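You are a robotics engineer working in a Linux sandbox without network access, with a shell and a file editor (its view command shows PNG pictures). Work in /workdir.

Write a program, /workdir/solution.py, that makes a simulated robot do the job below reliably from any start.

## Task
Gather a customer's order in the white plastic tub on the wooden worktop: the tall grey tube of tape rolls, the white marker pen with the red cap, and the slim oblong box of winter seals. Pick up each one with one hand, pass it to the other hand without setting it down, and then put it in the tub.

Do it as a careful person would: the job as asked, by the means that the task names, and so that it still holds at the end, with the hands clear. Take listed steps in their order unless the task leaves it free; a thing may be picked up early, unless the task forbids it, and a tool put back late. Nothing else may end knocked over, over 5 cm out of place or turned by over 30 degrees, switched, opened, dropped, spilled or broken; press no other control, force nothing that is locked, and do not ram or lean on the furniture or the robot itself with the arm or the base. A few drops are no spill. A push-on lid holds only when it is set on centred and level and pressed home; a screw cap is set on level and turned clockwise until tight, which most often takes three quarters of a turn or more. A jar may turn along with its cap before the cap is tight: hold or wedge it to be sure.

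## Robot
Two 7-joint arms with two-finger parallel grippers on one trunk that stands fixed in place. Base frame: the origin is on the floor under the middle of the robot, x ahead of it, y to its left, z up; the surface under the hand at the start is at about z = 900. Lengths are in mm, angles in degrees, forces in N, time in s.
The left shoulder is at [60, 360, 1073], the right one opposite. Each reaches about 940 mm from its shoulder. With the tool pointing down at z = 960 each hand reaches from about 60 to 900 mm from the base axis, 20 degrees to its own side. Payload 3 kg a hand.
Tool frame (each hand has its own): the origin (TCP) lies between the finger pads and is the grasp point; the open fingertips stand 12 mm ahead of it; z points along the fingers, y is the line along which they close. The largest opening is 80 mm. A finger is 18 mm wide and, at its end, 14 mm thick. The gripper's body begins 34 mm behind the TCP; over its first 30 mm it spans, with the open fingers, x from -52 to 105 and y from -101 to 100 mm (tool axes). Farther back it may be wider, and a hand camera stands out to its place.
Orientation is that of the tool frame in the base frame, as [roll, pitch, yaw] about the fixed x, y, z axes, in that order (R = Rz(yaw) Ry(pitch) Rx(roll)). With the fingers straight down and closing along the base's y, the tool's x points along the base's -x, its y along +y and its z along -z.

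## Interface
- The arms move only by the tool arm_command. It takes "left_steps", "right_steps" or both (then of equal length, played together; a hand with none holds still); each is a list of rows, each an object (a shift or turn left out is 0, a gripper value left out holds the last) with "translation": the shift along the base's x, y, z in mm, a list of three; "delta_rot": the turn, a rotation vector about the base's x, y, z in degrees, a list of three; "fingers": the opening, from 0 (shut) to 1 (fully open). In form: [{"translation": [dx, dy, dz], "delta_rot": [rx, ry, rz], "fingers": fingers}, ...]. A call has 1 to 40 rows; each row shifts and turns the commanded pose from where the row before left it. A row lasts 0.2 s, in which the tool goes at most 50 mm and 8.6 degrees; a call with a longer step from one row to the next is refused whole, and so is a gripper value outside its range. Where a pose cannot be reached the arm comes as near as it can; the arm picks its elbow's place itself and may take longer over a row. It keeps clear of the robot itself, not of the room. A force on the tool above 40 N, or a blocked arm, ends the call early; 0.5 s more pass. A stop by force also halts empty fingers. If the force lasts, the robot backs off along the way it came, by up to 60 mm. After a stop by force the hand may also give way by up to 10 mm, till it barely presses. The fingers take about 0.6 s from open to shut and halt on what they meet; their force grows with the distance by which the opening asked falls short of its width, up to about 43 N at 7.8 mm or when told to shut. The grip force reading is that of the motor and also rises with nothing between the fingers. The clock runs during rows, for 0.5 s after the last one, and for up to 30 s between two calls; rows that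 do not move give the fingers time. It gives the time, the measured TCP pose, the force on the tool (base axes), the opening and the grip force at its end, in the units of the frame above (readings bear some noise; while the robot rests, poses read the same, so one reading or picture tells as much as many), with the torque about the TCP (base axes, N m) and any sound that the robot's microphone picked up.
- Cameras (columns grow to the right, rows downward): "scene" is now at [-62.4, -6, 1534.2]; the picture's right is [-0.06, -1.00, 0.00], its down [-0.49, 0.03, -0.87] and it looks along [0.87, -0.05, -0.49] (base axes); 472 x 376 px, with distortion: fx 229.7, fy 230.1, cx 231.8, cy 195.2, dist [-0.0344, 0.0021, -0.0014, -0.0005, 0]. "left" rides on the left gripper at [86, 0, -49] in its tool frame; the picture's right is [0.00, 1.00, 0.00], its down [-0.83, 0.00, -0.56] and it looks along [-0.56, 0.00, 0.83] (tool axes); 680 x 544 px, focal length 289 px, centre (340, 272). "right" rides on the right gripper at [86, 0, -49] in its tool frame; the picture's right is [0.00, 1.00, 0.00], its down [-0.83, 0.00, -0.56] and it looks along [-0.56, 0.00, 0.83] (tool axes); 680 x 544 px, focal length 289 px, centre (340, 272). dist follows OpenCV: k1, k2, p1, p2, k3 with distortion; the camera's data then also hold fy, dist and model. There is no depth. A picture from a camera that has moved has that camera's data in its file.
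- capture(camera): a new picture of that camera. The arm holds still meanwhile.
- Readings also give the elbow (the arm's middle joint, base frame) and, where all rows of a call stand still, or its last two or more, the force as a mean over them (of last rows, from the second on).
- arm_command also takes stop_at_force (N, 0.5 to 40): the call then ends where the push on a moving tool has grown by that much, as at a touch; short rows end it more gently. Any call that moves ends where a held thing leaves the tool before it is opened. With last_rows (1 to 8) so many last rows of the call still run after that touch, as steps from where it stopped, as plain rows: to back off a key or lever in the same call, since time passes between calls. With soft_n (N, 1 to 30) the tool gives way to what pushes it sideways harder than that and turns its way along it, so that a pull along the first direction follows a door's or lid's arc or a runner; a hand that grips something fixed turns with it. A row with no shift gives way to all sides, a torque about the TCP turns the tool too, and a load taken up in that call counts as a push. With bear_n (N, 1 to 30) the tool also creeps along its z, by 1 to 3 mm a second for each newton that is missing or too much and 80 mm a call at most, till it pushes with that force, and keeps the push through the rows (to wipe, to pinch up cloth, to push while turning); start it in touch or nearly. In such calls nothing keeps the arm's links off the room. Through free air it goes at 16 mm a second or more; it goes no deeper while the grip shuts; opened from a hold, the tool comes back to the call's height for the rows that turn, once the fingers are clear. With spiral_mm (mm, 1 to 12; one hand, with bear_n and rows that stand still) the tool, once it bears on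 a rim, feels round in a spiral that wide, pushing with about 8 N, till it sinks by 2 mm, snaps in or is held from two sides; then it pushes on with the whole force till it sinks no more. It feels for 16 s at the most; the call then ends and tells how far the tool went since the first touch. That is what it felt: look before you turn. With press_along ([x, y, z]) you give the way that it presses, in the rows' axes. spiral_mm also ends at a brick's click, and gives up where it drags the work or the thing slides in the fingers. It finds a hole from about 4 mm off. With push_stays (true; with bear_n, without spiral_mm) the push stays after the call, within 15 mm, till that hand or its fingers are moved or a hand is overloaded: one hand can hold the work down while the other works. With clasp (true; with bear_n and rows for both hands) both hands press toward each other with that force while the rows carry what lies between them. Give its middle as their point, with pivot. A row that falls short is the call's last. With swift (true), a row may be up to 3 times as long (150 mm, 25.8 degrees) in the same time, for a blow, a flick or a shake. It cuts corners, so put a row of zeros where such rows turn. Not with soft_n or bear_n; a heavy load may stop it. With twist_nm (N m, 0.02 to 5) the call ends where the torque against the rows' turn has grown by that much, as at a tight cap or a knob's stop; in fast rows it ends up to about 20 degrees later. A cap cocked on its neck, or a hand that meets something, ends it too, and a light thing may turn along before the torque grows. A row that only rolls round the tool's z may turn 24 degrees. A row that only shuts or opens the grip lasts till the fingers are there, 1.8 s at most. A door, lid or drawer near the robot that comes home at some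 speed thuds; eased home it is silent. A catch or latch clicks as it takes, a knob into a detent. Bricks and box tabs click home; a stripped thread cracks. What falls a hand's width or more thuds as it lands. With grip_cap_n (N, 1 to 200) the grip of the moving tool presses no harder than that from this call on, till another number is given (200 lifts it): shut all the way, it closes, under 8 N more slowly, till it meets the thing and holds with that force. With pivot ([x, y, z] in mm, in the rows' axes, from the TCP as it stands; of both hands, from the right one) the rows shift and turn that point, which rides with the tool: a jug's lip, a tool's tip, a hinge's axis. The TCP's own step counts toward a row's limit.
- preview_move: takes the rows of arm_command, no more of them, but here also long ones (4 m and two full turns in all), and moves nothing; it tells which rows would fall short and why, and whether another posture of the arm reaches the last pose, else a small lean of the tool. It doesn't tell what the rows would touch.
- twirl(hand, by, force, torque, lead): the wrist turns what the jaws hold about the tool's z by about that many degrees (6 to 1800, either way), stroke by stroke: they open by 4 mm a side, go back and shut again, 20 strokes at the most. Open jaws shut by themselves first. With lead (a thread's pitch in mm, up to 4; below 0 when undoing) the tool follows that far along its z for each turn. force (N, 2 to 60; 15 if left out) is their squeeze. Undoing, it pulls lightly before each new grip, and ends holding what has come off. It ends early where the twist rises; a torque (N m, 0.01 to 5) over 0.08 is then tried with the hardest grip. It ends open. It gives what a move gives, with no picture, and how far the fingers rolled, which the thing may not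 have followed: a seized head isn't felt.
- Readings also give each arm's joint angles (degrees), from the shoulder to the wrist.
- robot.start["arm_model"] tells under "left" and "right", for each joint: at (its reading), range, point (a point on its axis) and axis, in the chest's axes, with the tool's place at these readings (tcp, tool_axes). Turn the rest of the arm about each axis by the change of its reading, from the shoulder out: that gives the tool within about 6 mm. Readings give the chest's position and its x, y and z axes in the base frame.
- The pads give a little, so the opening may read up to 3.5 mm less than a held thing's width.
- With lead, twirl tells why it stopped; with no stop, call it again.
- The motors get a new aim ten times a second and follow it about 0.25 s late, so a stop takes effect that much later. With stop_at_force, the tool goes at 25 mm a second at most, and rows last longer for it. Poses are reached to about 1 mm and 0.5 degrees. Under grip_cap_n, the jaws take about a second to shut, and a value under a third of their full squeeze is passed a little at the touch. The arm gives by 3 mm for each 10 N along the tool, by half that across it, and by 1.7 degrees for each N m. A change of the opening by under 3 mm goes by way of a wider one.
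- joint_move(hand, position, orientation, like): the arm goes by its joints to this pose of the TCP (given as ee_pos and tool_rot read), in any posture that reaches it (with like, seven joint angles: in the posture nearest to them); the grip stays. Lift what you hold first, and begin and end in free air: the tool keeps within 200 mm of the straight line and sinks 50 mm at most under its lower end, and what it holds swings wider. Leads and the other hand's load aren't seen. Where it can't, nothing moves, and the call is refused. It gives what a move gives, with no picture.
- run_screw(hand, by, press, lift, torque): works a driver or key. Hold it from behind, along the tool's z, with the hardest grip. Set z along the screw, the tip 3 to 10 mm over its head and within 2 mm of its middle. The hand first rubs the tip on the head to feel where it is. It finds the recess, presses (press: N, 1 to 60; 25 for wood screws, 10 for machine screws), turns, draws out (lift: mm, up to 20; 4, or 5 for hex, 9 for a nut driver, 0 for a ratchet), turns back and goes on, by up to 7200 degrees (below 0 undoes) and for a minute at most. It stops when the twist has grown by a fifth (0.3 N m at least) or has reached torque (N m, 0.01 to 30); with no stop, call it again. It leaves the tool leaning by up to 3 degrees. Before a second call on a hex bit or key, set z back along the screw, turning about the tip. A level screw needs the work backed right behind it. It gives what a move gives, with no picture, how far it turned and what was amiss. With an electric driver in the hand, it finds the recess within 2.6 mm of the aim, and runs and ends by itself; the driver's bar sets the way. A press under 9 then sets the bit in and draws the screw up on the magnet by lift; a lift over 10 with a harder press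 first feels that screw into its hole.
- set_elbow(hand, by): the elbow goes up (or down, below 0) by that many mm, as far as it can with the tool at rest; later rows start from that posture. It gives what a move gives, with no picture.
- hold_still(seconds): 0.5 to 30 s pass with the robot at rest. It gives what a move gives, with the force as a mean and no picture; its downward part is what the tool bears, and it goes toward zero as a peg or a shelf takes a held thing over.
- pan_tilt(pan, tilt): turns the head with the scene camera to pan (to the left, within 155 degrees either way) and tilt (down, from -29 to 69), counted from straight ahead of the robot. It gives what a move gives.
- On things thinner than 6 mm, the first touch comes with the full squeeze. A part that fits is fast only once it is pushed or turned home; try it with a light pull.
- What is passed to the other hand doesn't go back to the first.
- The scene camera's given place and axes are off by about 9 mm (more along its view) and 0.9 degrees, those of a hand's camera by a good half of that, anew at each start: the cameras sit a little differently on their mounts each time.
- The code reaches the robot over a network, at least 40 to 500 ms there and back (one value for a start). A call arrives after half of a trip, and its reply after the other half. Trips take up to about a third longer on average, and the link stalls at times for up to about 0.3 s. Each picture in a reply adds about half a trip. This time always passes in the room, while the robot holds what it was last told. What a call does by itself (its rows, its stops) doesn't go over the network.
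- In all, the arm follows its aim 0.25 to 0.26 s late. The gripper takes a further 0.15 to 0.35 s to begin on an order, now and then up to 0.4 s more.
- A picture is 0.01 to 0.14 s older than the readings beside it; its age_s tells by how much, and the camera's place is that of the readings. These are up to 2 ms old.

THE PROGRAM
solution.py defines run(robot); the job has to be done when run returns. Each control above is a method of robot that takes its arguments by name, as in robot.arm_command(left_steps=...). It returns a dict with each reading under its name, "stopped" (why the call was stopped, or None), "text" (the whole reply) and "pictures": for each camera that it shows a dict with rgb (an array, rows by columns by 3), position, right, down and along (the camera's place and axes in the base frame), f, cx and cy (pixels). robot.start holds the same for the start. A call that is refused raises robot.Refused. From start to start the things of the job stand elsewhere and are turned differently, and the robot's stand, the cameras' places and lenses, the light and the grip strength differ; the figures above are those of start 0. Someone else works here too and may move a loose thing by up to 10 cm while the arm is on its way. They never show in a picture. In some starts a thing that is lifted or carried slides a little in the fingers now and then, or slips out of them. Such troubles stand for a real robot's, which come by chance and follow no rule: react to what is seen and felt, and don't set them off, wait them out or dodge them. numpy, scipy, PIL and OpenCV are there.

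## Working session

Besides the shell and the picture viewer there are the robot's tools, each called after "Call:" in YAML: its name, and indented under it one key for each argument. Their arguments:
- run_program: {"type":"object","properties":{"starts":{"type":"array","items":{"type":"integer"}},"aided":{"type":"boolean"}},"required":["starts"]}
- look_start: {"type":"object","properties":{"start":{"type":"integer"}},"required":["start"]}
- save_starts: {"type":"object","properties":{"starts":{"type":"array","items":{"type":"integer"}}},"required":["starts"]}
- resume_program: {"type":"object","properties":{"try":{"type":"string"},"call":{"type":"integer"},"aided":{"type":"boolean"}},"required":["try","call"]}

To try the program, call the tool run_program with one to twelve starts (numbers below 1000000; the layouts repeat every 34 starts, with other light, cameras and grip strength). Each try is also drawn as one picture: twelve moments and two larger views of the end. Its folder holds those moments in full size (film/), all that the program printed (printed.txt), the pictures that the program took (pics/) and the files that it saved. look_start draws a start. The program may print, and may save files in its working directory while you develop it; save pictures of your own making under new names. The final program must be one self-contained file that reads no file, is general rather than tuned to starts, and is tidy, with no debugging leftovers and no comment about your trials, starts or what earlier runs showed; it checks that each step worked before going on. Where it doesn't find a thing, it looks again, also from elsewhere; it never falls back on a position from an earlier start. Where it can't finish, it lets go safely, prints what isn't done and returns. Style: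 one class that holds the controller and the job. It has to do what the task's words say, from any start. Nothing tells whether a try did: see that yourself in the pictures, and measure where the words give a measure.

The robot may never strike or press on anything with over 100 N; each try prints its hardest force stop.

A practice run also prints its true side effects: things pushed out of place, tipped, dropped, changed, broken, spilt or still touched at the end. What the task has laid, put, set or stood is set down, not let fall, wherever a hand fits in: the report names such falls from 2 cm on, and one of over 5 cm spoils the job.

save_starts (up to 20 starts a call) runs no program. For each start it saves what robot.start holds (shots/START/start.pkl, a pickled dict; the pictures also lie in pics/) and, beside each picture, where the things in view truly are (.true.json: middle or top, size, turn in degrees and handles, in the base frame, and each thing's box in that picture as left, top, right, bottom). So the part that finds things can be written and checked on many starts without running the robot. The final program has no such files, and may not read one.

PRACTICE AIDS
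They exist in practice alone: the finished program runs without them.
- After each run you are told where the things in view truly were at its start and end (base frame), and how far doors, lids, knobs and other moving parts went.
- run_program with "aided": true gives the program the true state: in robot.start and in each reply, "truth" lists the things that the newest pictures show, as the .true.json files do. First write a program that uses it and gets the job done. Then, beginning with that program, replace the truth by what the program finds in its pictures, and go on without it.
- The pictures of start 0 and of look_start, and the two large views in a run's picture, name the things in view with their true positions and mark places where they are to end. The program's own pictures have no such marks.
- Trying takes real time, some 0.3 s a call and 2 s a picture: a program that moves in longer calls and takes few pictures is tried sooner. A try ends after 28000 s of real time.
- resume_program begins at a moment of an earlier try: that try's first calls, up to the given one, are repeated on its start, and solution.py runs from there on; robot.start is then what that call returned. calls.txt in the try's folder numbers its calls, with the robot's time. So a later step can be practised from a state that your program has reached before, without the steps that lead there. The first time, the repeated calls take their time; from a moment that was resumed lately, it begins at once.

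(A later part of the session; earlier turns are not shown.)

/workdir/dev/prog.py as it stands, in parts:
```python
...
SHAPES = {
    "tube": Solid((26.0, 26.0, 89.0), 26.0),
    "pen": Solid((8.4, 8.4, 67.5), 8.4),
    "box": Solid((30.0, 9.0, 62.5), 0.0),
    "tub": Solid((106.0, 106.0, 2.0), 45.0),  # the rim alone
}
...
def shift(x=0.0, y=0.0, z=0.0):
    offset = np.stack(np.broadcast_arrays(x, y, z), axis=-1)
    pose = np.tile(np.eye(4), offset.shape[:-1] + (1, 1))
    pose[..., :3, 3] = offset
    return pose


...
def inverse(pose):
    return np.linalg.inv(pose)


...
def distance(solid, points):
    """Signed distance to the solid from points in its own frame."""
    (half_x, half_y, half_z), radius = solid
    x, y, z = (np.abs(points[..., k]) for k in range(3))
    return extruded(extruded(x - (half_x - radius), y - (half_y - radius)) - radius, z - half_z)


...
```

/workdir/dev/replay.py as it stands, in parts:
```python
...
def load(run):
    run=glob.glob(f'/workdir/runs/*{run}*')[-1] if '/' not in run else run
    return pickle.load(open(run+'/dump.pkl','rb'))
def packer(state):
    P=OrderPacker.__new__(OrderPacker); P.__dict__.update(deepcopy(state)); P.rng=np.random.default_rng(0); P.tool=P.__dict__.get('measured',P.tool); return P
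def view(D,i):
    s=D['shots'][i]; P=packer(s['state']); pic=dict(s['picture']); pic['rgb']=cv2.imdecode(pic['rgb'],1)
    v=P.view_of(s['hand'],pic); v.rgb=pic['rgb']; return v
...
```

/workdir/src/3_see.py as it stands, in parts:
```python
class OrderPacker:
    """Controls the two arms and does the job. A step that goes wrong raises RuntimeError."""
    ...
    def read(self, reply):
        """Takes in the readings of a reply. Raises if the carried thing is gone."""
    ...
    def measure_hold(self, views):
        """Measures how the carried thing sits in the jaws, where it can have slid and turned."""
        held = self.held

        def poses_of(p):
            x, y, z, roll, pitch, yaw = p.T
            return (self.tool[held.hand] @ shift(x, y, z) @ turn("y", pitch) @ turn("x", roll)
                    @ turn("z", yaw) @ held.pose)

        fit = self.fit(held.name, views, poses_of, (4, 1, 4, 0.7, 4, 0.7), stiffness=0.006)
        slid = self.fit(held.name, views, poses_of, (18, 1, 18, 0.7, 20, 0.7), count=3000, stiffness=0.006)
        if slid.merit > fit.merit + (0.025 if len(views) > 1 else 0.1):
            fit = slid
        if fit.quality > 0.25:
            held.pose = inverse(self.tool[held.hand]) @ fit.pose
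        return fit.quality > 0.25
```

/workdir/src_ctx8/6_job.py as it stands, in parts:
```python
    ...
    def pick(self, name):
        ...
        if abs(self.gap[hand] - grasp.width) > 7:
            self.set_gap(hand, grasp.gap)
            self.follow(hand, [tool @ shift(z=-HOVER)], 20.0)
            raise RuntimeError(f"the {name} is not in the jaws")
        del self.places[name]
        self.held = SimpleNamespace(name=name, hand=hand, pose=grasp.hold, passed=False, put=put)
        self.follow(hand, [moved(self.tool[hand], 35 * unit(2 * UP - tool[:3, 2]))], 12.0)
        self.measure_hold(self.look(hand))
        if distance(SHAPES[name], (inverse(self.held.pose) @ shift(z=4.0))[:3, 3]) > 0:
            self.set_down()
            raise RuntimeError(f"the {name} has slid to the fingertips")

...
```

```bash
cd /workdir; export OPENBLAS_NUM_THREADS=1; grep -v "try \|near \|search " runs/029_start70/log.txt | awk '$1>280 && $1<520' | cut -c1-200; cd dev; python3 replay.py 029_start70 34 38 42 33
```

```text
 280.1 c142   fit pen [29, 30] q0.52 s0.63 err [ 0.9  1.  -0.2] -1
 280.1 c142   fit pen [29, 30] q0.52 s0.62 err [ 0.9  1.  -0.2] -1
 280.1 c142 hold True change [-0.1  0.7 -0.2] [-0.   0.6 -0.2]
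 280.1 c142   fit tub [29, 30] q0.91 s0.69 err [1.2 0.2 0. ] 1
 280.1 c142   fit box [30] q0.81 s0.99 err [-1.1 -0.7  0. ] -0
 280.1 c142 plan_put pen left 0.4 [   0.6  -39.7  -39.3    5.1 -133.6  -32.8    5.1   10.6]
 291.9 c145 touch from [ 698.7  144.8 1012.1] goal [ 698.8  144.7 1000.1]
 294.5 c146 STOP stopped in row 10 (left hand): the force on the tool changed by as much as was asked; the commanded pose now l [[0.3, 0.2, 0.8]]
 295.9 c147 touched at [-0.6 -0.5 -2.8] F [-0.8  0.4  3.4] M [-0.01, -0.14, 0.01]
 297.1 c148 gap left 40 -> 40.0 F [-0.3, -0.4, 0.1] at [698.2 144.2 996.2]
 301.0 c153 in tub pen [31, 32] none 53 [899.0, 1007.0]
 301.0 c153 == pick box
 301.0 c153 packing box right 2.0 0.0 [-28.6  45.8   1.3  -0.8 -17.4   2.5  17.9   1.6]
 315.9 c159   fit box [33] q0.88 s1.00 err [-0.5 -0.2  0. ] -0
 322.6 c163 gap right 0 -> 17.4 F [0.3, 0.3, 0.2] at [ 914.1 -272.9  939.9]
 324.9 c166   fit box [34] q0.53 s0.67 err [-10.6   2.3  23.4] 3 BIG
 324.9 c166   fit box [34] q0.87 s0.83 err [ 0.3  1.9 -2.5] 0
 324.9 c166 hold True change [ 4.4  0.6 23.8] [0.  8.9 0.1]
 324.9 c166 == set_down
 324.9 c166 touch from [ 910.2 -274.7  974.7] goal [ 910.2 -274.7  975.4]
 327.1 c167 STOP stopped in row 4 (right hand): the force on the tool changed by as much as was asked; the commanded pose now l [[0.5, 0.3, -0.5]]
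 329.9 c169 touched at [-0.1  0.2 -3.3] F [ 0.  -0.7  2. ] M [0.16, -0.02, 0.0]
 331.1 c170 gap right 41 -> 41.1 F [-0.1, -0.1, 0.2] at [ 909.7 -274.4  971.2]
 333.8 c172 !! pick RuntimeError('the box has slid to the fingertips')
 333.8 c172 == survey
 343.9 c179   fit tub [35, 36] q0.78 s0.97 err [-1.5 -1.4  0. ] -1
 343.9 c179 == pick box
 343.9 c179 packing box right 13.5 0.0 [-21.4  43.6   0.   -0.1 -15.6   4.2  17.    1.4]
 366.7 c185   fit box [37] q0.92 s1.00 err [-0.6  0.2  0. ] 0
 373.9 c189 gap right 0 -> 59.0 F [0.8, -0.4, -0.4] at [ 894.8 -277.4  922.4]
 376.2 c192   fit box [38] q0.59 s0.78 err [ 2.5  1.4 -0.6] -3
 376.2 c192   fit box [38] q0.59 s0.88 err [  4.4  -5.9 -32. ] -7 BIG
 376.2 c192 hold True change [0.9 0.1 1.7] [-1.4 -0.4  0.5]
 376.2 c192 == set_down
 378.2 c193 touch from [ 893.2 -281.9  937.7] goal [ 892.5 -281.8  926.3]
 380.9 c194 STOP stopped in row 10 (right hand): the force on the tool changed by as much as was asked; the commanded pose now  [[-0.5, 1.5, 0.3]]
 383.7 c196 touched at [-0.5  0.  -3.8] F [1.5 0.2 2. ] M [0.03, 0.05, -0.02]
 384.9 c197 gap right 83 -> 80.0 F [0.7, 0.3, 0.5] at [ 892.2 -281.8  921.3]
 387.7 c199 !! pick RuntimeError('the box has slid to the fingertips')
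 387.7 c199 == survey
 394.5 c206   fit tub [39] q0.85 s1.00 err [-3.  -0.1  0. ] -0
 394.5 c206 == pick box
 394.5 c206 packing box right 8.5 0.1 [-24.7  37.5  -2.3   1.6 -22.    0.1  17.7   6.1]
 413.7 c212   fit box [41] q0.91 s1.00 err [-0.2  0.6  0. ] -0
 421.4 c216 gap right 0 -> 59.3 F [0.3, 0.0, -0.2] at [ 891.9 -289.9  920.2]
 423.8 c219   fit box [42] q0.61 s0.66 err [1.7 0.6 0.4] -3
 423.8 c219   fit box [42] q0.63 s0.84 err [  3.6  -2.2 -28.7] -6 BIG
 423.8 c219 hold True change [-1.   0.6  1.7] [-0.8 -0.1 -0.2]
 423.8 c219 == hand_over
 423.8 c219 plan_pass 6.1 [ 670.8 -258.9 1021.8] [-34.5  73.6 -58.3] [ 675.3 -178.1 1054. ] [-11.3 -87.3 -47.5]
 429.7 c222 set_elbow right 13.285700084072232 [-24.5, 33.0, 25.5, 89.3, 34.2, 87.9, -94.4]
 439.0 c229   fit box [43, 44] q0.61 s0.73 err [ 1.2 -1.4 -0.4] -2
 439.0 c229   fit box [43, 44] q0.59 s0.73 err [ 1.5 -2.2 -0.6] -2
 439.0 c229 hold True change [ 2.1  0.3 -1.8] [-0.7  0.4 -0.1]
 445.0 c234   fit box [45, 46] q0.62 s0.68 err [ 1.3 -2.2 -0.6] -2
 445.0 c234   fit box [45, 46] q0.61 s0.67 err [ 1.1 -1.9 -0.2] -3
 445.0 c234 hold True change [ 0.5 -0.1 -0.6] [-0.4  0.2  0.1]
 448.1 c235 gap left 0 -> 17.4 F [1.5, 0.6, 0.9] at [ 674.7 -179.5 1053. ]
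 449.3 c236 gap right 84 -> 80.3 F [-0.1, 0.3, 1.3] at [ 671.3 -258.5 1021.3]
 450.7 c237 == put
 456.7 c239 plan_put box left 3.6 [-18.8  43.   -6.4   0.7  -6.9   0.4  18.    4.4]
 474.4 c247   fit box [47, 48] q0.43 s0.77 err [-1.2  0.5 -1.4] 4
 474.4 c247   fit box [47, 48] q0.42 s0.77 err [-1.4  0.5 -1.8] 3
 474.4 c247 hold True change [ 1.2 -0.2 -1.2] [ 0.  -2.5 -0. ]
 474.4 c247   fit tub [47, 48] q0.99 s0.64 err [-0.8  0.1  0. ] -0
 474.4 c247 plan_put box left 0.7 [-19.1  41.4  -4.7   0.9   2.4   0.3  18.3   4.1]
 485.4 c250 touch from [ 741.6  218.  1024. ] goal [ 742.8  218.5 1013.6]
 487.6 c251 STOP stopped in row 8 (left hand): the force on the tool changed by as much as was asked; the commanded pose now li [[0.6, -1.2, -0.5]]
 489.0 c252 touched at [-1.2 -0.8 -1.1] F [0.  0.  2.6] M [0.04, 0.02, 0.04]
 490.2 c253 gap left 41 -> 41.5 F [-0.4, 0.2, -0.1] at [ 741.3  217.7 1011.2]
 494.8 c258 in tub box [49, 50] q0.27 s0.89 [753.7 213.6 967. ] err [ 0.7 -0.4  1. ] 77 90 [904.0, 1029.0]
 494.8 c258 == check_result
 494.8 c258 == look_into_tub
 519.9 c269 in tub pen [51, 52] q0.47 s0.91 [730.3 140.1 954.9] err [0.3 1.1 1.9] -1 53 [899.0, 1007.0]
 519.9 c269 == survey
```

View /workdir/pics/replay.png

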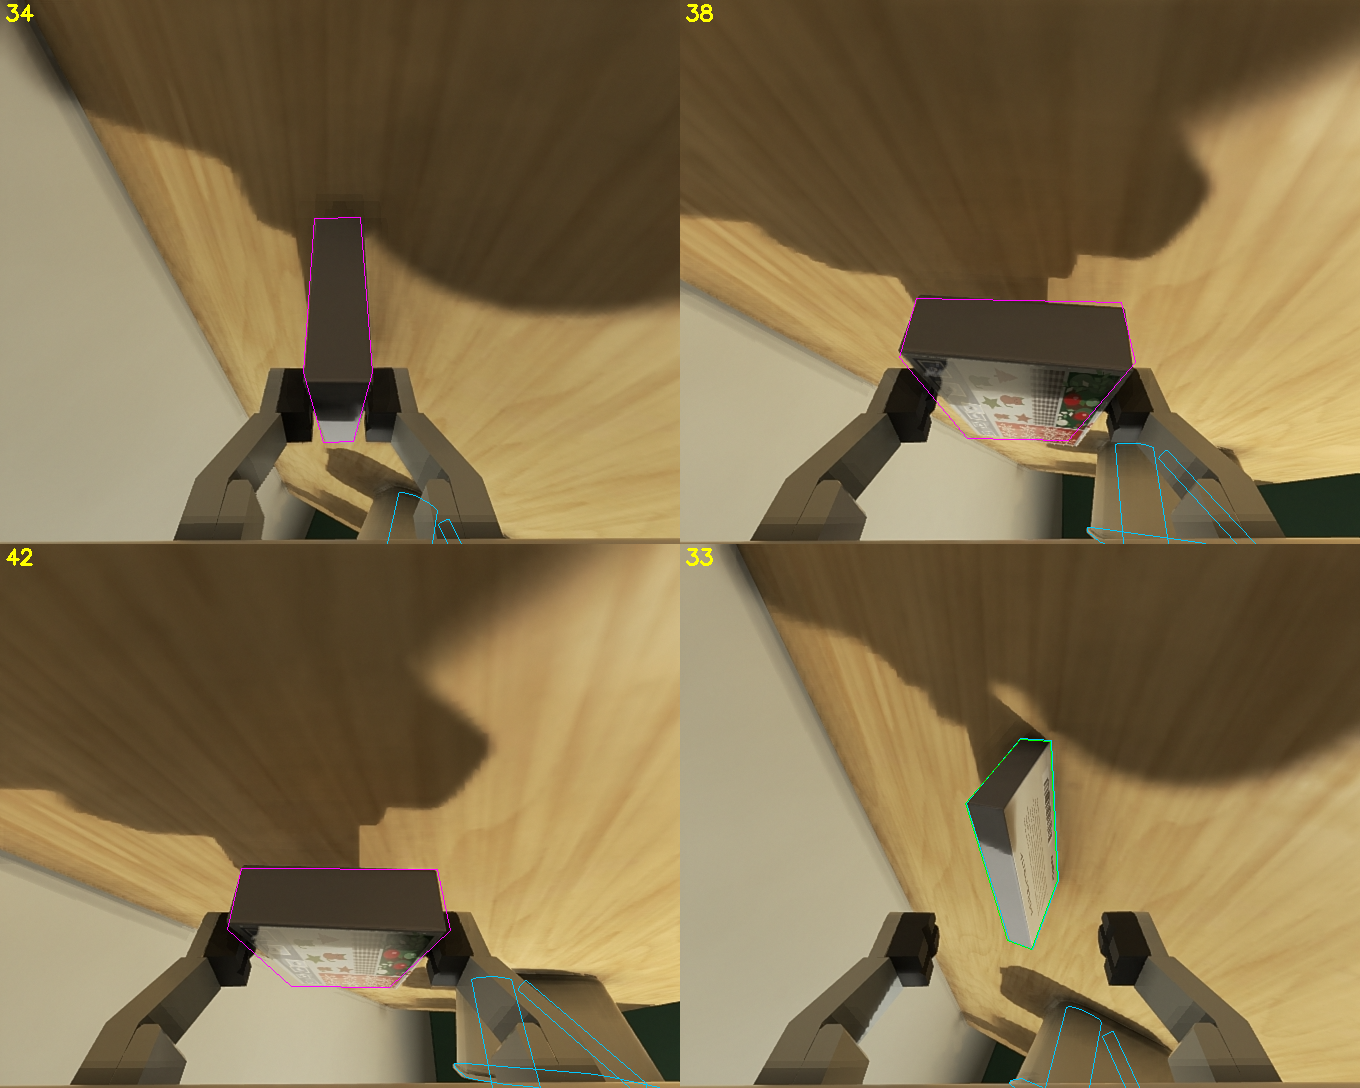

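```bash
cd /workdir; export OPENBLAS_NUM_THREADS=1
cat > dev/t_hold2.py <<'EOF'
import sys,glob,time
from replay import *
single = sys.argv[1]=='1'
runs=sorted(glob.glob('/workdir/runs/01[5-9]_*')+glob.glob('/workdir/runs/02[0-9]_*'))
part=int(sys.argv[2]); 
fits=[]
orig=OrderPacker.fit
def fit(s,*a,**k):
    f=orig(s,*a,**k); fits.append(f); return f
OrderPacker.fit=fit
for r in runs[part::2]:
    try: D=pickle.load(open(r+'/dump.pkl','rb'))
    except Exception: continue
    for e in D['events']:
        if e['kind']!='hold' or (len(e['views'])==1)!=single: continue
        try:
            P=packer(e['state']); name=P.held.name
            t=e['truth'].get(name)
            if not t: continue
            vs=[view(D,i) for i in e['views']]
            fits.clear(); P.measure_hold(vs)
        except Exception as x: print('skip',r,repr(x)); break
        er=lambda p: np.linalg.norm(p[:3,3]-t['centre'])
        a,b=fits
        print(r[-14:],e['views'][0],name,f'{b.merit-a.merit:.3f} {b.quality-a.quality:.3f} | q{a.quality:.2f} s{a.seen:.2f} e {er(a.pose):.0f} | q{b.quality:.2f} s{b.seen:.2f} e {er(b.pose):.0f}',flush=True)
EOF
cd dev; (python3 t_hold2.py 1 0 > /tmp/h0.txt 2>&1 & python3 t_hold2.py 1 1 > /tmp/h1.txt 2>&1; wait); cat /tmp/h0.txt /tmp/h1.txt | wc -l; cat /tmp/h0.txt /tmp/h1.txt | awk '$4>0.04 || $10>9' | sort -k4 -n
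```

```text
158
ns/017_start61 18 pen -0.046 -0.124 | q0.94 s0.70 e 11 | q0.82 s0.78 e 14
/025_start1089 25 box 0.042 -0.029 | q0.82 s0.55 e 2 | q0.79 s0.66 e 11
/025_start1098 25 box 0.060 -0.002 | q0.82 s0.58 e 2 | q0.82 s0.69 e 10
ns/017_start58 27 box 0.061 0.016 | q0.76 s0.62 e 3 | q0.78 s0.72 e 12
ns/017_start61 45 box 0.070 0.049 | q0.82 s0.56 e 10 | q0.87 s0.62 e 15
ns/017_start67 5 tube 0.072 0.026 | q0.59 s0.71 e 31 | q0.62 s0.85 e 6
/025_start1051 25 box 0.077 -0.086 | q0.88 s0.56 e 3 | q0.80 s0.79 e 8
ns/029_start97 39 box 0.087 0.023 | q0.60 s0.58 e 3 | q0.62 s0.78 e 20
/025_start1094 15 pen 0.088 0.142 | q0.96 s0.68 e 7 | q1.10 s0.67 e 2
ns/029_start70 42 box 0.124 0.098 | q0.62 s0.66 e 2 | q0.72 s0.78 e 18
ns/029_start97 35 box 0.127 0.068 | q0.61 s0.58 e 3 | q0.68 s0.78 e 20
ns/029_start94 14 tube 0.314 0.480 | q0.11 s0.77 e 26 | q0.59 s0.56 e 48
ns/029_start70 34 box 0.343 0.354 | q0.52 s0.68 e 25 | q0.88 s0.82 e 3
```

```bash
cd /workdir; export OPENBLAS_NUM_THREADS=1; diff -r src_ctx8 src
python3 - <<'EOF'
p='/workdir/src/3_see.py'; s=open(p).read()
assert "(0.025 if len(views) > 1 else 0.1)" in s
s=s.replace("(0.025 if len(views) > 1 else 0.1)","(0.025 if len(views) > 1 else 0.18)")
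open(p,'w').write(s)
p='/workdir/src/6_job.py'; s=open(p).read()
old='''        if distance(SHAPES[name], (inverse(self.held.pose) @ shift(z=4.0))[:3, 3]) > 0:
'''
new='''        pads = (inverse(np.stack([grasp.hold, self.held.pose])) @ shift(z=4.0))[:, :3, 3]
        planned, actual = distance(SHAPES[name], pads)
        if actual > max(planned + 6, 0):
'''
assert old in s
s=s.replace(old,new)
open(p,'w').write(s)
EOF
grep -v "try \|near \|search " runs/029_start87/log.txt | head -90 | cut -c1-220
```

```text
diff -r src_ctx8/3_see.py src/3_see.py
148c148
<         spread = np.array(spread, float)
---
>         spread, corners = np.array(spread, float), corners_of(SHAPES[name])
155,156c155,158
<                 score, seen = self.match(name, poses_of(p), views, masks, blur)
<                 return -score - 0.25 * (1 - seen) + stiffness * np.sum((p / spread) ** 2, axis=1)
---
>                 poses = poses_of(p)
>                 score, seen = self.match(name, poses, views, masks, blur)
>                 sunk = ramp(transform(poses, corners)[..., 2].min(axis=1), TOP - 2, TOP - 8)
>                 return -score - 0.25 * (1 - seen) + sunk + stiffness * np.sum((p / spread) ** 2, axis=1)
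   0.0 c0   == survey
   5.1 c7   == pick tube
   5.1 c7   packing tube right 1.3 1.5 [ 45.7 -22.8  -1.9   0.7   8.6  27.3  15.4   7.8]
  41.6 c13    fit tube [4] q0.61 s0.81 err [1.3 0.3 0. ] 0
  41.6 c13    fit box [4] q0.83 s1.00 err [ 1.7 -0.2  0. ] -0
  49.0 c17  gap right 0 -> 51.9 F [0.7, 0.7, 0.1] at [ 892.1 -215.8 1060.8]
  51.1 c18  STOP stopped in row 3 (right hand): the held thing left the tool; the commanded pose is now the measured one [[0.8, 0.3, 0.3]]
  52.2 c19  !! pick RuntimeError('the tube slipped out')
  52.2 c19  == survey
  60.5 c26    fit tub [5, 6] q0.79 s0.74 err [-0.   0.2  0. ] -0
  60.5 c26  == pick tube
  60.5 c26  packing tube right 1.2 1.5 [ 45.5 -35.4  -0.7   0.1  -4.6  27.3  15.1  10.2]
 101.4 c36    fit tube [7] q0.62 s0.83 err [ 2.1 -0.1  0. ] 0
 101.4 c36    fit box [7] q0.83 s1.00 err [ 2.2 -0.1  0. ] -0
 108.8 c40  gap right 0 -> 52.0 F [-0.3, -0.4, 0.2] at [ 887.6 -213.6 1060.4]
 111.0 c43    fit tube [8] q0.61 s0.71 err [ 2.4  1.2 -3.5] 1
 111.0 c43    fit tube [8] q0.62 s0.71 err [ 2.4  1.1 -3.5] 1
 111.0 c43  hold True change [-0.9  0.2  3.3] [ 0.5  0.2 -0.2]
 111.0 c43  == hand_over
 111.0 c43  plan_pass 1.7 [ 698.8 -256.6  990.1] [  7.4  90.3 -42.3] [ 685.7 -109.1  983.8] [  9.9 -89.6 -43.3]
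 126.3 c50    fit tube [9, 10] q0.69 s0.93 err [ 0.6  0.2 -2.9] 1
 126.3 c50    fit tube [9, 10] q0.70 s0.93 err [ 0.6  0.1 -2.8] 1
 126.3 c50  hold True change [-2.  -0.5 -2.6] [0.2 0.4 0.1]
 132.7 c55    fit tube [11, 12] q0.71 s0.93 err [ 0.7  0.3 -2.8] 0
 132.7 c55    fit tube [11, 12] q0.72 s0.93 err [ 0.5  0.3 -3.2] 0
 132.7 c55  hold True change [ 1.3  0.2 -0.3] [ 0.1 -1.  -0.1]
 135.8 c56  gap left 0 -> 52.2 F [-0.8, 0.8, 0.2] at [ 683.1 -113.2  981.4]
 136.8 c57  gap right 76 -> 76.0 F [0.7, 0.1, 0.1] at [ 696.8 -258.6  988.7]
 138.2 c58  == put
 143.6 c60  plan_put tube left 0.8 [ 46.1 -43.8  -2.2  -0.1 163.1  15.4  14.1   7.6]
 151.1 c62  STOP stopped in row 20 (left hand): the held thing left the tool; the commanded pose is now the measured one [[0.6, 0.8, -0.5]]
 152.2 c63  !! put RuntimeError('the tube slipped out')
 152.2 c63  == survey
 158.9 c70    fit tub [13] q0.81 s0.77 err [-2.4 -1.4  0. ] -0
 158.9 c70  == pick tube
 158.9 c70  packing tube right 398.5 1.4 [ 44.9 -21.7  -1.2   0.8  -0.1  26.9  15.3   8.8]
 158.9 c70  plan_grasp tube left 1272.2 [990.7 -28.  940.3] z [ 79.4 -26.6 -54.7]
 158.9 c70  plan_grasp tube right 198.8 [948.  -90.8 941.3] z [ 62.4  32.  -71.3]
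 158.9 c70  == drag tube
 158.9 c70  !! drag RuntimeError('the tube cannot be taken from where it is')
 158.9 c70  !! pick RuntimeError('the tube cannot be taken from where it is')
 158.9 c70  == survey
 187.5 c73    fit tub [15] q0.80 s0.77 err [-2.5 -1.4  0. ] -0
 187.5 c73  == pick tube
 187.5 c73  packing tube right 191.1 1.4 [ 47.2 -33.7  -1.3  -0.3   5.5  28.7  14.9   8.8]
 187.5 c73  plan_grasp tube left 1080.2 [971.4 -56.5 944.8] z [ 78.9 -31.6 -52.7]
 187.5 c73  plan_grasp tube right 244.8 [968.7 -60.6 941. ] z [ 78.1  31.  -54.2]
 187.5 c73  == drag tube
 187.5 c73  !! drag RuntimeError('the tube cannot be taken from where it is')
 187.5 c73  !! pick RuntimeError('the tube cannot be taken from where it is')
 187.5 c73  == survey
 225.4 c82    fit tub [17, 18] q0.55 s0.67 err [-2.6 -1.6  0. ] -2
 225.4 c82  == pick tube
 225.4 c82  packing tube right 308.5 1.4 [ 46.7 -14.4  -1.3  -0.1   6.   28.6  14.8   8.3]
 225.4 c82  plan_grasp tube left 1140.2 [974.3 -54.9 943.8] z [ 78.5 -28.2 -55.1]
 225.4 c82  plan_grasp tube right 257.3 [969.7 -61.7 935. ] z [ 73.8  23.4 -63.3]
 225.4 c82  == drag tube
 225.4 c82  !! drag RuntimeError('the tube cannot be taken from where it is')
 225.4 c82  !! pick RuntimeError('the tube cannot be taken from where it is')
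 225.4 c82  == survey
 256.9 c85    fit tub [19, 20] q0.55 s0.67 err [-2.6 -1.6  0. ] -2
 256.9 c85  == pick tube
 256.9 c85  packing tube right 149.2 1.4 [ 45.5 -25.3  -1.5  -0.    3.8  27.3  15.4   8. ]
 256.9 c85  plan_grasp tube left 1239.0 [984.9 -39.5 940.7] z [ 79.  -25.9 -55.6]
 256.9 c85  plan_grasp tube right 383.3 [978.4 -49.1 944.3] z [ 77.8  21.5 -59.1]
 256.9 c85  == drag tube
 256.9 c85  !! drag RuntimeError('the tube cannot be taken from where it is')
 256.9 c85  !! pick RuntimeError('the tube cannot be taken from where it is')
 256.9 c85  == survey
 292.4 c92    fit tub [21, 22] q0.83 s0.42 err [-0.9 -2.1  0. ] -1
 292.4 c92  == pick tube
 292.4 c92  packing tube right 467.7 1.4 [ 46.4 -18.9  -1.9   0.    0.7  27.4  15.3   8. ]
 292.4 c92  plan_grasp tube left 1140.8 [969.2 -59.5 942.3] z [ 80.6 -19.8 -55.7]
 292.4 c92  plan_grasp tube right 203.5 [964.7 -66.2 936.4] z [ 75.4  17.3 -63.4]
 292.4 c92  == drag tube
 292.4 c92  !! drag RuntimeError('the tube cannot be taken from where it is')
 292.4 c92  !! pick RuntimeError('the tube cannot be taken from where it is')
 292.4 c92  == survey
 323.9 c95    fit tub [23, 24] q0.82 s0.42 err [-1.1 -2.   0. ] -1
 323.9 c95  == pick tube
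 323.9 c95  packing tube right 135.0 1.4 [ 45.9 -38.7  -1.4   0.2  -0.9  28.6  15.3   8.7]
 323.9 c95  plan_grasp tube left 1208.5 [973.  -53.8 935.9] z [ 74.4 -30.9 -59.2]
 323.9 c95  plan_grasp tube right 139.5 [950.  -88.4 937.1] z [ 68.6  50.3 -52.6]
 323.9 c95  == drag tube
 323.9 c95  !! drag RuntimeError('the tube cannot be taken from where it is')
 323.9 c95  !! pick RuntimeError('the tube cannot be taken from where it is')
 323.9 c95  == pick pen
 323.9 c95  packing pen left 0.1 10.4 [-58.6 -56.9  -7.9  -7.7   5.7  27.7   8.2   7.5]
 362.1 c101   fit pen [25] q0.99 s1.00 err [ 1.1  0.7 -0.4] -0
 369.1 c105 gap left 0 -> 16.1 F [0.3, -1.3, 0.5] at [622.1 245.1 914.8]
```

```bash
cd /workdir; grep -v "try \|near " runs/029_start94/log.txt | head -130 | cut -c1-220; cat runs/029_start94/printed.txt
```

```text
   0.0 c0   == survey
   4.7 c7   search tub [2, 3] L1.76 q0.90 s0.89 [ 750.9  269.5 1008. ] err [ 1.9 -1.5  0. ] -1
   4.7 c7   search tube [2, 3] L1.58 q0.66 s0.92 [ 767.5 -304.5  989. ] err [-0.5 -1.5  0. ] 0
   4.7 c7   search pen [2, 3] L1.81 q0.94 s1.00 [556.  -98.6 908.6] err [-1.  -0.6 -0.4] -1
   4.7 c7   search box [2, 3] L1.74 q0.81 s1.00 [873.8 -36.  930. ] err [ 0.8 -2.   0. ] 0
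   4.7 c7   search tube [2, 3] L1.58 q0.66 s0.92 [ 767.5 -304.5  989. ] err [-0.5 -1.5  0. ] 0
   4.7 c7   search box [2, 3] L1.74 q0.81 s1.00 [873.8 -35.7 930. ] err [ 0.8 -1.7  0. ] -0
   4.7 c7   search tube [2, 3] L1.58 q0.66 s0.92 [ 767.5 -304.5  989. ] err [-0.5 -1.5  0. ] 0
   4.7 c7   == pick tube
   4.7 c7   packing tube right 0.0 0.4 [ 60.5  15.3  -0.5  -0.  -20.2  17.4  17.2   2.8]
  35.5 c13    fit box [4] q0.79 s1.00 err [1.  0.5 0. ] -0
  35.5 c13    fit tube [4] q0.70 s1.00 err [-0.4 -0.1  0. ] 0
  42.8 c17  gap right 0 -> 51.9 F [0.8, 1.0, 0.3] at [ 768.1 -303.3 1056.9]
  45.0 c20    fit tube [5] q0.69 s0.75 err [ 2.2  0.2 -0.9] 2
  45.0 c20    fit tube [5] q0.58 s0.83 err [  5.6   0.9 -22.4] 1 BIG
  45.0 c20  hold True change [-4.  -0.2  0.8] [ 0.2  1.3 -0.1]
  45.0 c20  == hand_over
  45.0 c20  plan_pass 2.4 [ 667.4 -313.7 1027.8] [-4.2 99.5 -9.3] [ 659.7 -173.8 1020.1] [ -1.4 -96.4 -26.6]
  61.1 c27    fit tube [6, 7] q0.68 s0.84 err [ 0.4 -0.3 -0.6] 0
  61.1 c27    fit tube [6, 7] q0.68 s0.84 err [ 0.5 -0.4 -0.6] 1
  61.1 c27  hold True change [ 2.6  0.7 -0.9] [ 0.2 -1.1 -0.2]
  67.9 c32    fit tube [8, 9] q0.61 s0.84 err [ 0.3 -1.5 -2.4] -1
  67.9 c32    fit tube [8, 9] q0.61 s0.85 err [-0.1 -1.1 -2.3] -1
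  67.9 c32  hold True change [-0.8  0.2 -1. ] [ 0.5 -0.9  0.1]
  71.0 c33  gap left 0 -> 51.9 F [-0.8, -0.2, -0.2] at [ 661.  -175.7 1020. ]
  72.2 c34  gap right 76 -> 76.1 F [0.0, 0.0, 0.1] at [ 668.7 -313.  1028.7]
  73.7 c35  == put
  79.7 c37  plan_put tube left 0.4 [ 53.    2.8  -0.1   0.  160.6 -35.4  18.8   0.8]
  87.0 c39  STOP stopped in row 20 (left hand): the held thing left the tool; the commanded pose is now the measured one [[-0.6, 0.1, 0.1]]
  88.1 c40  !! put RuntimeError('the tube slipped out')
  88.1 c40  == survey
  95.0 c47    fit tub [10, 11] q0.84 s0.87 err [ 2.  -1.6  0. ] -1
  95.0 c47  search tube [10, 11] L1.09 q0.44 s1.00 [888.  -10.3 926. ] err [ 107.  -105.3  -57. ] 47 BIG
  95.0 c47  search pen [10, 11] L1.84 q0.95 s1.00 [556.1 -98.7 908.6] err [-0.9 -0.7 -0.4] -1
  95.0 c47  search box [10, 11] L1.74 q0.81 s1.00 [874.  -35.7 930. ] err [ 1.  -1.7  0. ] -0
  95.0 c47  search tube [10, 11] L1.09 q0.44 s1.00 [888.  -10.6 926. ] err [ 107.  -105.6  -57. ] 47 BIG
  95.0 c47  search box [10, 11] L1.74 q0.81 s1.00 [874.  -35.7 930. ] err [ 1.  -1.7  0. ] -0
  95.0 c47  search tube [10, 11] L0.99 q0.33 s0.88 [802.4  98.  926. ] err [ 21.4   3.  -57. ] 47 BIG
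  95.0 c47  == pick tube
  95.0 c47  packing tube right 1.0 0.4 [ 60.3  22.5   0.2  -0.  -12.2  13.8  17.6   4.4]
 124.2 c53    fit box [12] q0.76 s0.53 err [ 0.1 -1.3  0. ] 0
 124.2 c53    fit tube [12] q0.39 s1.00 err [ 36.5  20.9 -57. ] 47 BIG
 124.2 c53  plan_grasp tube right 2.3 [799.9  92.1 938.2] z [ 29.8  29.4 -90.8]
 130.2 c57    fit tube [13] q0.36 s1.00 err [ 37.   13.3 -57. ] 47 BIG
 137.3 c61  gap right 0 -> 51.6 F [0.0, -1.6, 0.2] at [799.9  84.8 939. ]
 139.8 c64    fit tube [14] q0.42 s0.49 err [19.1 23.6  2.4] -12 BIG
 139.8 c64    fit tube [14] q0.71 s0.63 err [ -9.8 -13.    1.7] -30 BIG
 139.8 c64  hold True change [ 20.3   0.4 -24.1] [-0.1 29.7  0. ]
 139.8 c64  == hand_over
 139.8 c64  plan_pass 1243.5 [ 679.   -28.9 1115.4] [ 88.7 -24.6 -39. ] [ 659.    11.3 1175.2] [ 22.5 -54.9 -80.5]
 139.8 c64  !! hand_over RuntimeError('the hands have no room to pass the tube')
 139.8 c64  == hand_over
 139.8 c64  plan_pass 1243.1 [ 641.6   46.2 1046.5] [ 91.  -12.2 -39.7] [ 616.3   86.3 1104.2] [ 29.9 -55.5 -77.6]
 139.8 c64  !! hand_over RuntimeError('the hands have no room to pass the tube')
 139.8 c64  == hand_over
 139.8 c64  plan_pass 1243.5 [ 693.8   37.5 1061.3] [ 82.9 -18.1 -52.9] [ 674.7   91.7 1108.9] [ 21.8 -74.8 -62.7]
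 139.8 c64  !! hand_over RuntimeError('the hands have no room to pass the tube')
 139.8 c64  == set_aside
 148.5 c66  == set_down
 150.9 c67  STOP stopped in row 8 (right hand): the force on the tool changed by as much as was asked; the commanded pose now l [[-0.6, -0.1, -0.3]]
 152.0 c68  gap right 76 -> 75.5 F [-0.5, -0.2, -0.3] at [ 702.7 -146.7 1002.7]
 154.8 c70  == survey
 165.3 c77    fit tub [15, 16] q0.72 s0.77 err [ 1.6 -3.1  0. ] -0
 165.3 c77  search tube [15, 16] L1.68 q0.73 s1.00 [ 721.2 -191.8  926. ] err [ 1.2 -3.8  0. ] 0
 165.3 c77  search pen [15, 16] L1.84 q0.96 s1.00 [556.  -99.  908.6] err [-1.  -1.  -0.4] -1
 165.3 c77  search box [15, 16] L1.67 q0.79 s0.86 [874.4 -35.3 930. ] err [ 1.4 -1.3  0. ] -1
 165.3 c77  search tube [15, 16] L1.68 q0.73 s1.00 [ 721.1 -191.7  926. ] err [ 1.1 -3.7  0. ] 0
 165.3 c77  search box [15, 16] L1.66 q0.79 s0.86 [874.3 -35.6 930. ] err [ 1.3 -1.6  0. ] -1
 165.3 c77  search box [15, 16] L1.66 q0.79 s0.86 [874.3 -35.4 930. ] err [ 1.3 -1.4  0. ] -1
 165.3 c77  == pick tube
 165.3 c77  packing tube right 0.1 0.6 [ 54.8  32.6   0.3  -0.7 -34.6  14.5  17.8   6.7]
 197.9 c83    fit tube [17] q0.76 s0.87 err [ 1.1 -0.9  0. ] 0
 204.4 c86  gap right 0 -> 51.9 F [0.1, 0.2, 0.1] at [ 731.9 -216.2  930.9]
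 206.7 c89    fit tube [18] q0.71 s0.59 err [ 1.3 -2.3 -4. ] -1
 206.7 c89    fit tube [18] q0.71 s0.65 err [  7.1 -16.5  -5.8] -2 BIG
 206.7 c89  hold True change [-1.7 -0.   4. ] [-0.1  1.9 -0.7]
 206.7 c89  == hand_over
 206.7 c89  plan_pass 2.3 [ 666.5 -206.6 1006.2] [ 16.1  58.2 -79.7] [ 680.8 -118.1 1049.8] [  2.9 -73.2 -68.1]
 219.7 c96    fit tube [19, 20] q0.61 s0.73 err [ 0.4 -0.9 -3.9] -0
 219.7 c96    fit tube [19, 20] q0.62 s0.73 err [ 0.5 -0.7 -3.2] -0
 219.7 c96  hold True change [-0.2  0.3 -1. ] [ 0.3 -1.  -0.1]
 226.2 c101   fit tube [21, 22] q0.62 s0.75 err [ 0.6 -3.2 -4.4] 0
 226.2 c101   fit tube [21, 22] q0.62 s0.77 err [ 0.4 -3.4 -6. ] -1
 226.2 c101 hold True change [-2.   0.6 -1.2] [ 0.2 -0.7 -0.1]
 229.7 c102 gap left 0 -> 51.7 F [-0.1, -0.3, 0.5] at [ 680.7 -118.1 1049.2]
 230.9 c103 gap right 76 -> 75.8 F [-0.3, 0.0, 0.2] at [ 666.6 -206.8 1006.5]
 232.3 c104 == put
 238.2 c106 plan_put tube left 0.7 [ 54.8  31.6  -1.2   0.1 -33.5  14.7  17.7   7.2]
 250.7 c113   fit tube [23, 24] q0.37 s0.78 err [ 0.6 -2.5  0. ] -0
 250.7 c113   fit tube [23, 24] q0.36 s0.78 err [ 0.5 -3.1  0.3] -0
 250.7 c113 hold True change [-1.7  0.1 -4.9] [-0.   0.3 -0.2]
 250.7 c113   fit tub [23, 24] q1.00 s0.73 err [ 0.5 -0.7  0. ] 0
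 250.7 c113   fit pen [23, 24] q0.80 s0.80 err [-2.9 -0.6 -0.4] -1
 250.7 c113   fit box [23, 24] q0.76 s0.60 err [ 0.1 -2.5  0. ] -1
 250.7 c113 plan_put tube left 0.6 [ 54.8  32.1  -0.7   0.1 -32.1  14.6  17.8   7.4]
 264.4 c116 touch from [ 810.5  334.7 1071.5] goal [ 811.1  334.2 1061.7]
 266.5 c117 STOP stopped in row 7 (left hand): the force on the tool changed by as much as was asked; the commanded pose now li [[0.1, -0.2, 0.6]]
 269.2 c119 touched at [-0.   0.5  0.7] F [0.6 0.5 3. ] M [-0.01, 0.04, -0.04]
 271.2 c120 gap left 76 -> 75.9 F [0.9, 0.3, 0.5] at [ 811.   334.8 1062.3]
 275.1 c125 in tub tube [25, 26] q0.41 s0.99 [815.4 334.6 993.1] err [ 1.4 -1.4  0.1] 0 180 [904.0, 1082.0]
 275.1 c125 == pick pen
 275.1 c125 packing pen right 0.0 3.3 [ 18.8  41.  -39.9   8.6 -18.8 -32.5   9.9   7. ]
 290.2 c131   fit pen [27] q1.03 s1.00 err [-0.5  0.  -0.4] -1
 296.7 c135 gap right 0 -> 19.3 F [0.1, 0.8, 0.4] at [572.9 -60.5 915.2]
 298.9 c138   fit pen [28] q0.93 s0.82 err [ 0.6  4.1 -3.4] -1
 298.9 c138   fit pen [28] q0.94 s0.81 err [ 0.7  4.4 -3.4] -1
 298.9 c138 hold True change [-4.9  0.2  2.8] [-0.2 -0.1  0.1]
 298.9 c138 == hand_over
 298.9 c138 plan_pass 2.0 [ 718.3 -182.5  977.8] [  3.1  77.8 -62.7] [ 702.9 -106.8 1032.5] [-14.8 -95.5 -25.6]
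 314.4 c145   fit pen [29, 30] q0.76 s0.89 err [ 1.2  0.6 -2.7] -0
 314.4 c145   fit pen [29, 30] q0.76 s0.87 err [ 0.9  0.8 -2.3] -0
 314.4 c145 hold True change [ 3.   0.6 -1.3] [-0.  -2.5 -0.1]
 320.2 c150   fit pen [31, 32] q0.89 s0.87 err [ 0.7  0.4 -0. ] 0
 320.2 c150   fit pen [31, 32] q0.88 s0.87 err [ 0.6  0.4 -0.6] -0
 320.2 c150 hold True change [ 2.1  0.  -1.9] [ 0.1 -0.2 -0.1]
 322.8 c151 gap left 0 -> 16.6 F [2.9, 0.5, 0.7] at [ 701.3 -102.7 1031.5]
 323.9 c152 gap right 43 -> 43.1 F [-0.2, -0.7, 0.5] at [ 718.3 -181.3  978.5]
 325.3 c153 == put
 330.6 c155 plan_put pen left 0.6 [  18.1   41.4  -39.8    9.1 -169.4   40.4    8.2    7.8]
 345.2 c162   fit pen [33, 34] q0.61 s0.66 err [ 1.8 -1.3 -0.4] 0
 345.2 c162   fit pen [33, 34] q0.60 s0.66 err [ 1.7 -1.5 -0.5] 0
 345.2 c162 hold True change [-3.2  0.8  0.5] [-0.1  0.8 -0.3]
 345.2 c162   fit tub [33, 34] q0.93 s0.86 err [ 1.8 -1.1  0. ] -0
 345.2 c162   fit box [34] q0.81 s1.00 err [ 1.1 -2.2  0. ] 0
 345.2 c162 plan_put pen left 0.9 [  18.4   42.7  -38.4    9.  -168.7   39.8    9.4    7. ]
 354.8 c163 touch from [ 699.8  361.4 1015.5] goal [ 700.5  362.1 1005.7]
 357.2 c164 STOP stopped in row 9 (left hand): the force on the tool changed by as much as was asked; the commanded pose now li [[-0.1, 0.7, 0.2]]
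 358.6 c165 touched at [ 0.4  0.3 -3. ] F [-0.5  0.5  2.6] M [-0.03, -0.12, 0.01]
 359.8 c166 gap left 40 -> 40.3 F [-0.2, 0.3, 0.6] at [ 700.4  362.1 1002.1]
 364.0 c171 in tub pen [35, 36] q0.39 s0.71 [735.1 352.7 951. ] err [ 2.1 -2.3 -0. ] -2 139 [900.0, 1002.0]
Setback with the tube: the tube slipped out.
Setback with the tube: the hands have no room to pass the tube.
Setback with the tube: the hands have no room to pass the tube.
Setback with the tube: the hands have no room to pass the tube.
Setback with the box: the box slipped out.
Setback with the box: the box slipped out.
Setback with the box: the box slipped out.
Setback with the box: the way to the box is not free.
Done: the tube was passed and is in the tub.
Done: the pen was passed and is in the tub.
Done: the box was passed and is in the tub.
time 642.5 pics 65 calls 327 cpu 220
```

```bash
cd /workdir; grep -v "try \|near \|search " runs/029_start94/log.txt | awk '$1>360' | cut -c1-200; cd dev; python3 - <<'EOF'
from replay import *
D=load('029_start94')
last=None
for i,s in enumerate(D['shots']):
    t=s['truth'].get('tub')
    if t and (t['centre'],t['yaw'])!=last: print(i,t['centre'],t['yaw']); last=(t['centre'],t['yaw'])
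EOF
```

```text
 364.0 c171 in tub pen [35, 36] q0.39 s0.71 [735.1 352.7 951. ] err [ 2.1 -2.3 -0. ] -2 139 [900.0, 1002.0]
 364.0 c171 == pick box
 364.0 c171 packing box right 1.2 0.1 [-16.5 -35.5  -1.1  -0.4  29.8   1.3  17.9   4.8]
 374.9 c177   fit box [37] q0.81 s1.00 err [ 0.7 -0.2  0. ] -0
 381.6 c181 gap right 0 -> 17.5 F [0.0, -0.4, 0.5] at [861.5 -70.7 941.9]
 383.9 c184   fit box [38] q0.77 s0.66 err [0.4 1.3 0.5] 0
 383.9 c184   fit box [38] q0.77 s0.66 err [ 1.1  1.8 -1.6] -0
 383.9 c184 hold True change [-2.  -0.3 -0.7] [ 0.2  0.5 -0.1]
 383.9 c184 == hand_over
 383.9 c184 plan_pass 5.5 [ 649.7   26.6 1172.8] [  8.3  21.2 -97.4] [ 660.7  107.9 1148.3] [-11.9 -98.4  13.3]
 389.2 c186 STOP stopped in row 12 (right hand): the held thing left the tool; the commanded pose is now the measured one [[-0.2, -0.4, 0.0]]
 390.2 c187 !! hand_over RuntimeError('the box slipped out')
 390.2 c187 == survey
 397.7 c194   fit tub [39, 40] q0.81 s0.85 err [ 1.9 -2.   0. ] 0
 397.7 c194 == pick box
 397.7 c194 packing box right 0.1 0.0 [-21.3 -32.6  -3.2   0.6  -3.6  -2.2  17.7   2.4]
 417.1 c200   fit box [41] q0.92 s1.00 err [ 0.9 -0.2  0. ] -0
 423.9 c204 gap right 0 -> 58.5 F [-0.3, 0.4, 0.6] at [741.7 -47.4 914.5]
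 426.1 c207   fit box [42] q0.81 s0.77 err [ 1.3  2.7 -0.5] -0
 426.1 c207   fit box [42] q0.79 s0.79 err [ 1.3  4.2 -1.2] -0
 426.1 c207 hold True change [-2.  -0.7  0.7] [-0.1 -0.3  0. ]
 426.1 c207 == hand_over
 426.1 c207 plan_pass 6.2 [ 677.7 -128.8  999.9] [-13.3  71.7 -68.4] [ 679.7  -60.2 1045.4] [ -7.3 -79.  -60.9]
 432.0 c210 set_elbow right 50.24561232765427 [-14.5, 28.1, 28.6, 100.6, 39.7, 60.6, -101.1]
 436.5 c215   fit box [43, 44] q0.71 s0.69 err [0.8 0.5 0.5] -0
 436.5 c215   fit box [43, 44] q0.72 s0.69 err [ 1.2 -0.6  0.1] -1
 436.5 c215 hold True change [ 2.8  0.  -1.2] [ 0.1  0.3 -0. ]
 442.0 c220   fit box [45, 46] q0.65 s0.66 err [ 0.8 -0.9 -0.2] -1
 442.0 c220   fit box [45, 46] q0.66 s0.66 err [ 0.7 -1.  -0.2] 0
 442.0 c220 hold True change [ 1.4  0.1 -0.9] [0.2 0.6 0.1]
 444.8 c221 gap left 0 -> 17.8 F [0.5, 0.2, 0.5] at [ 680.4  -61.2 1044. ]
 445.9 c222 gap right 83 -> 79.7 F [-0.5, 0.5, -0.2] at [ 678.8 -128.1  999.9]
 447.3 c223 == put
 452.9 c225 plan_put box left 0.5 [-23.4 -32.4  -2.8   0.2  -1.6  -2.2  17.8   2. ]
 456.7 c227 STOP stopped in row 10 (left hand): the held thing left the tool; the commanded pose is now the measured one [[-0.5, 0.6, 0.5]]
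 457.7 c228 !! put RuntimeError('the box slipped out')
 457.7 c228 == survey
 464.5 c235   fit tub [47] q0.77 s1.00 err [ 0.5 -2.5  0. ] 0
 464.5 c235 == pick box
 464.5 c235 packing box right 0.1 0.0 [-20.5 -20.6  -0.9   0.2   3.2   4.5  18.    0.5]
 481.2 c241   fit box [49] q0.91 s1.00 err [1.3 0.5 0. ] -0
 488.1 c245 gap right 0 -> 58.6 F [-0.6, 0.2, 0.9] at [661.9 -78.6 915.3]
 490.2 c246 STOP stopped in row 3 (right hand): the held thing left the tool; the commanded pose is now the measured one [[-0.8, -0.4, 0.4]]
 491.3 c247 !! pick RuntimeError('the box slipped out')
 491.3 c247 == survey
 498.1 c254   fit tub [50] q0.76 s1.00 err [ 0.7 -2.4  0. ] 0
 498.1 c254 == pick box
 498.1 c254 packing box right 0.1 0.0 [  0.2 -36.4  -2.4  -0.6  14.9  -0.1  17.4   1.6]
 515.5 c260   fit box [52] q0.92 s1.00 err [0.6 0.1 0. ] -0
 520.3 c262 STOP stopped in row 10 (right hand): the force on the tool changed by as much as was asked; the commanded pose now  [[-0.1, 0.8, 2.1]]
 521.5 c263 !! pick RuntimeError('the way to the box is not free')
 521.5 c263 == survey
 532.3 c270   fit tub [53, 54] q0.71 s0.77 err [ 2.9 -2.1  0. ] 1
 532.3 c270 == pick box
 532.3 c270 packing box right 0.2 0.0 [-40.8 -18.   -1.2  -0.4  22.1   3.   17.5   2.1]
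 553.8 c276   fit box [55] q0.92 s1.00 err [1.  0.5 0. ] -0
 560.8 c280 gap right 0 -> 58.5 F [-0.4, 0.5, -0.1] at [ 720.1 -153.3  914.5]
 563.0 c283   fit box [56] q0.83 s0.73 err [-0.5  2.8 -1. ] -0
 563.0 c283   fit box [56] q0.82 s0.73 err [-0.8  3.4 -1.3] -0
 563.0 c283 hold True change [-2.4 -1.   1. ] [-0.2  0.1 -0. ]
 563.0 c283 == hand_over
 563.0 c283 plan_pass 5.8 [ 676.4 -197.8  987.5] [-35.4  60.9 -71. ] [ 687.6 -122.9 1020.1] [ -9.8 -86.7 -48.9]
 575.3 c290   fit box [57, 58] q0.70 s0.74 err [ 1.5  0.2 -0.2] 0
 575.3 c290   fit box [57, 58] q0.71 s0.73 err [ 1.7 -0.6 -0.9] 0
 575.3 c290 hold True change [ 2.   0.1 -2.8] [ 0.2  0.9 -0.4]
 582.0 c295   fit box [59, 60] q0.67 s0.74 err [ 0.6 -2.1 -1. ] 0
 582.0 c295   fit box [59, 60] q0.67 s0.74 err [ 0.8 -1.5 -1. ] 0
 582.0 c295 hold True change [1.8 0.5 0.3] [ 0.2 -0.2 -0.1]
 585.1 c296 gap left 0 -> 17.7 F [-0.7, 0.9, 0.7] at [ 686.9 -124.3 1019.4]
 586.3 c297 gap right 82 -> 79.8 F [0.4, -0.7, 0.0] at [ 676.7 -197.4  987.7]
 587.7 c298 == put
 593.8 c300 plan_put box left 1.0 [-39.4 -34.7  -4.3  -1.7  15.8   3.6  16.8   2.2]
 611.6 c308   fit box [61, 62] q0.37 s0.79 err [ 0.6 -0.8  0.2] -4
 611.6 c308   fit box [61, 62] q0.36 s0.79 err [ 0.5 -1.   0. ] -6
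 611.6 c308 hold True change [ 1.3  0.8 -2.4] [-0.3 -0.4  0.5]
 611.6 c308   fit tub [61, 62] q0.90 s0.76 err [-0.5 -0.4  0. ] 0
 611.6 c308 plan_put box left 0.4 [-38.4 -37.2  -3.9  -0.4  13.6   3.6  16.9   1.7]
 622.2 c311 touch from [ 707.8  263.1 1023.1] goal [ 708.8  263.4 1013. ]
 624.4 c312 STOP stopped in row 8 (left hand): the force on the tool changed by as much as was asked; the commanded pose now li [[-0.4, -0.2, 1.1]]
 627.2 c314 touched at [-0.1 -0.5  0.7] F [0.6 0.4 3. ] M [0.03, 0.02, 0.01]
 628.4 c315 gap left 42 -> 41.2 F [-1.0, 0.0, 0.1] at [ 708.5  262.7 1012.6]
 632.2 c320 in tub box [63, 64] q0.30 s0.74 [720.  263.5 967.6] err [ 1.  -1.5  1.6] -52 90 [904.0, 1029.0]
 632.2 c320 == check_result
 632.2 c320 == survey
 642.5 c327   fit tub [65, 66] q0.81 s0.80 err [ 1.8 -1.6  0. ] 0
0 [749.0, 271.0, 955.0] -26.0
10 [751.0, 281.0, 955.0] -22.0
14 [758.0, 302.0, 955.0] -13.0
```

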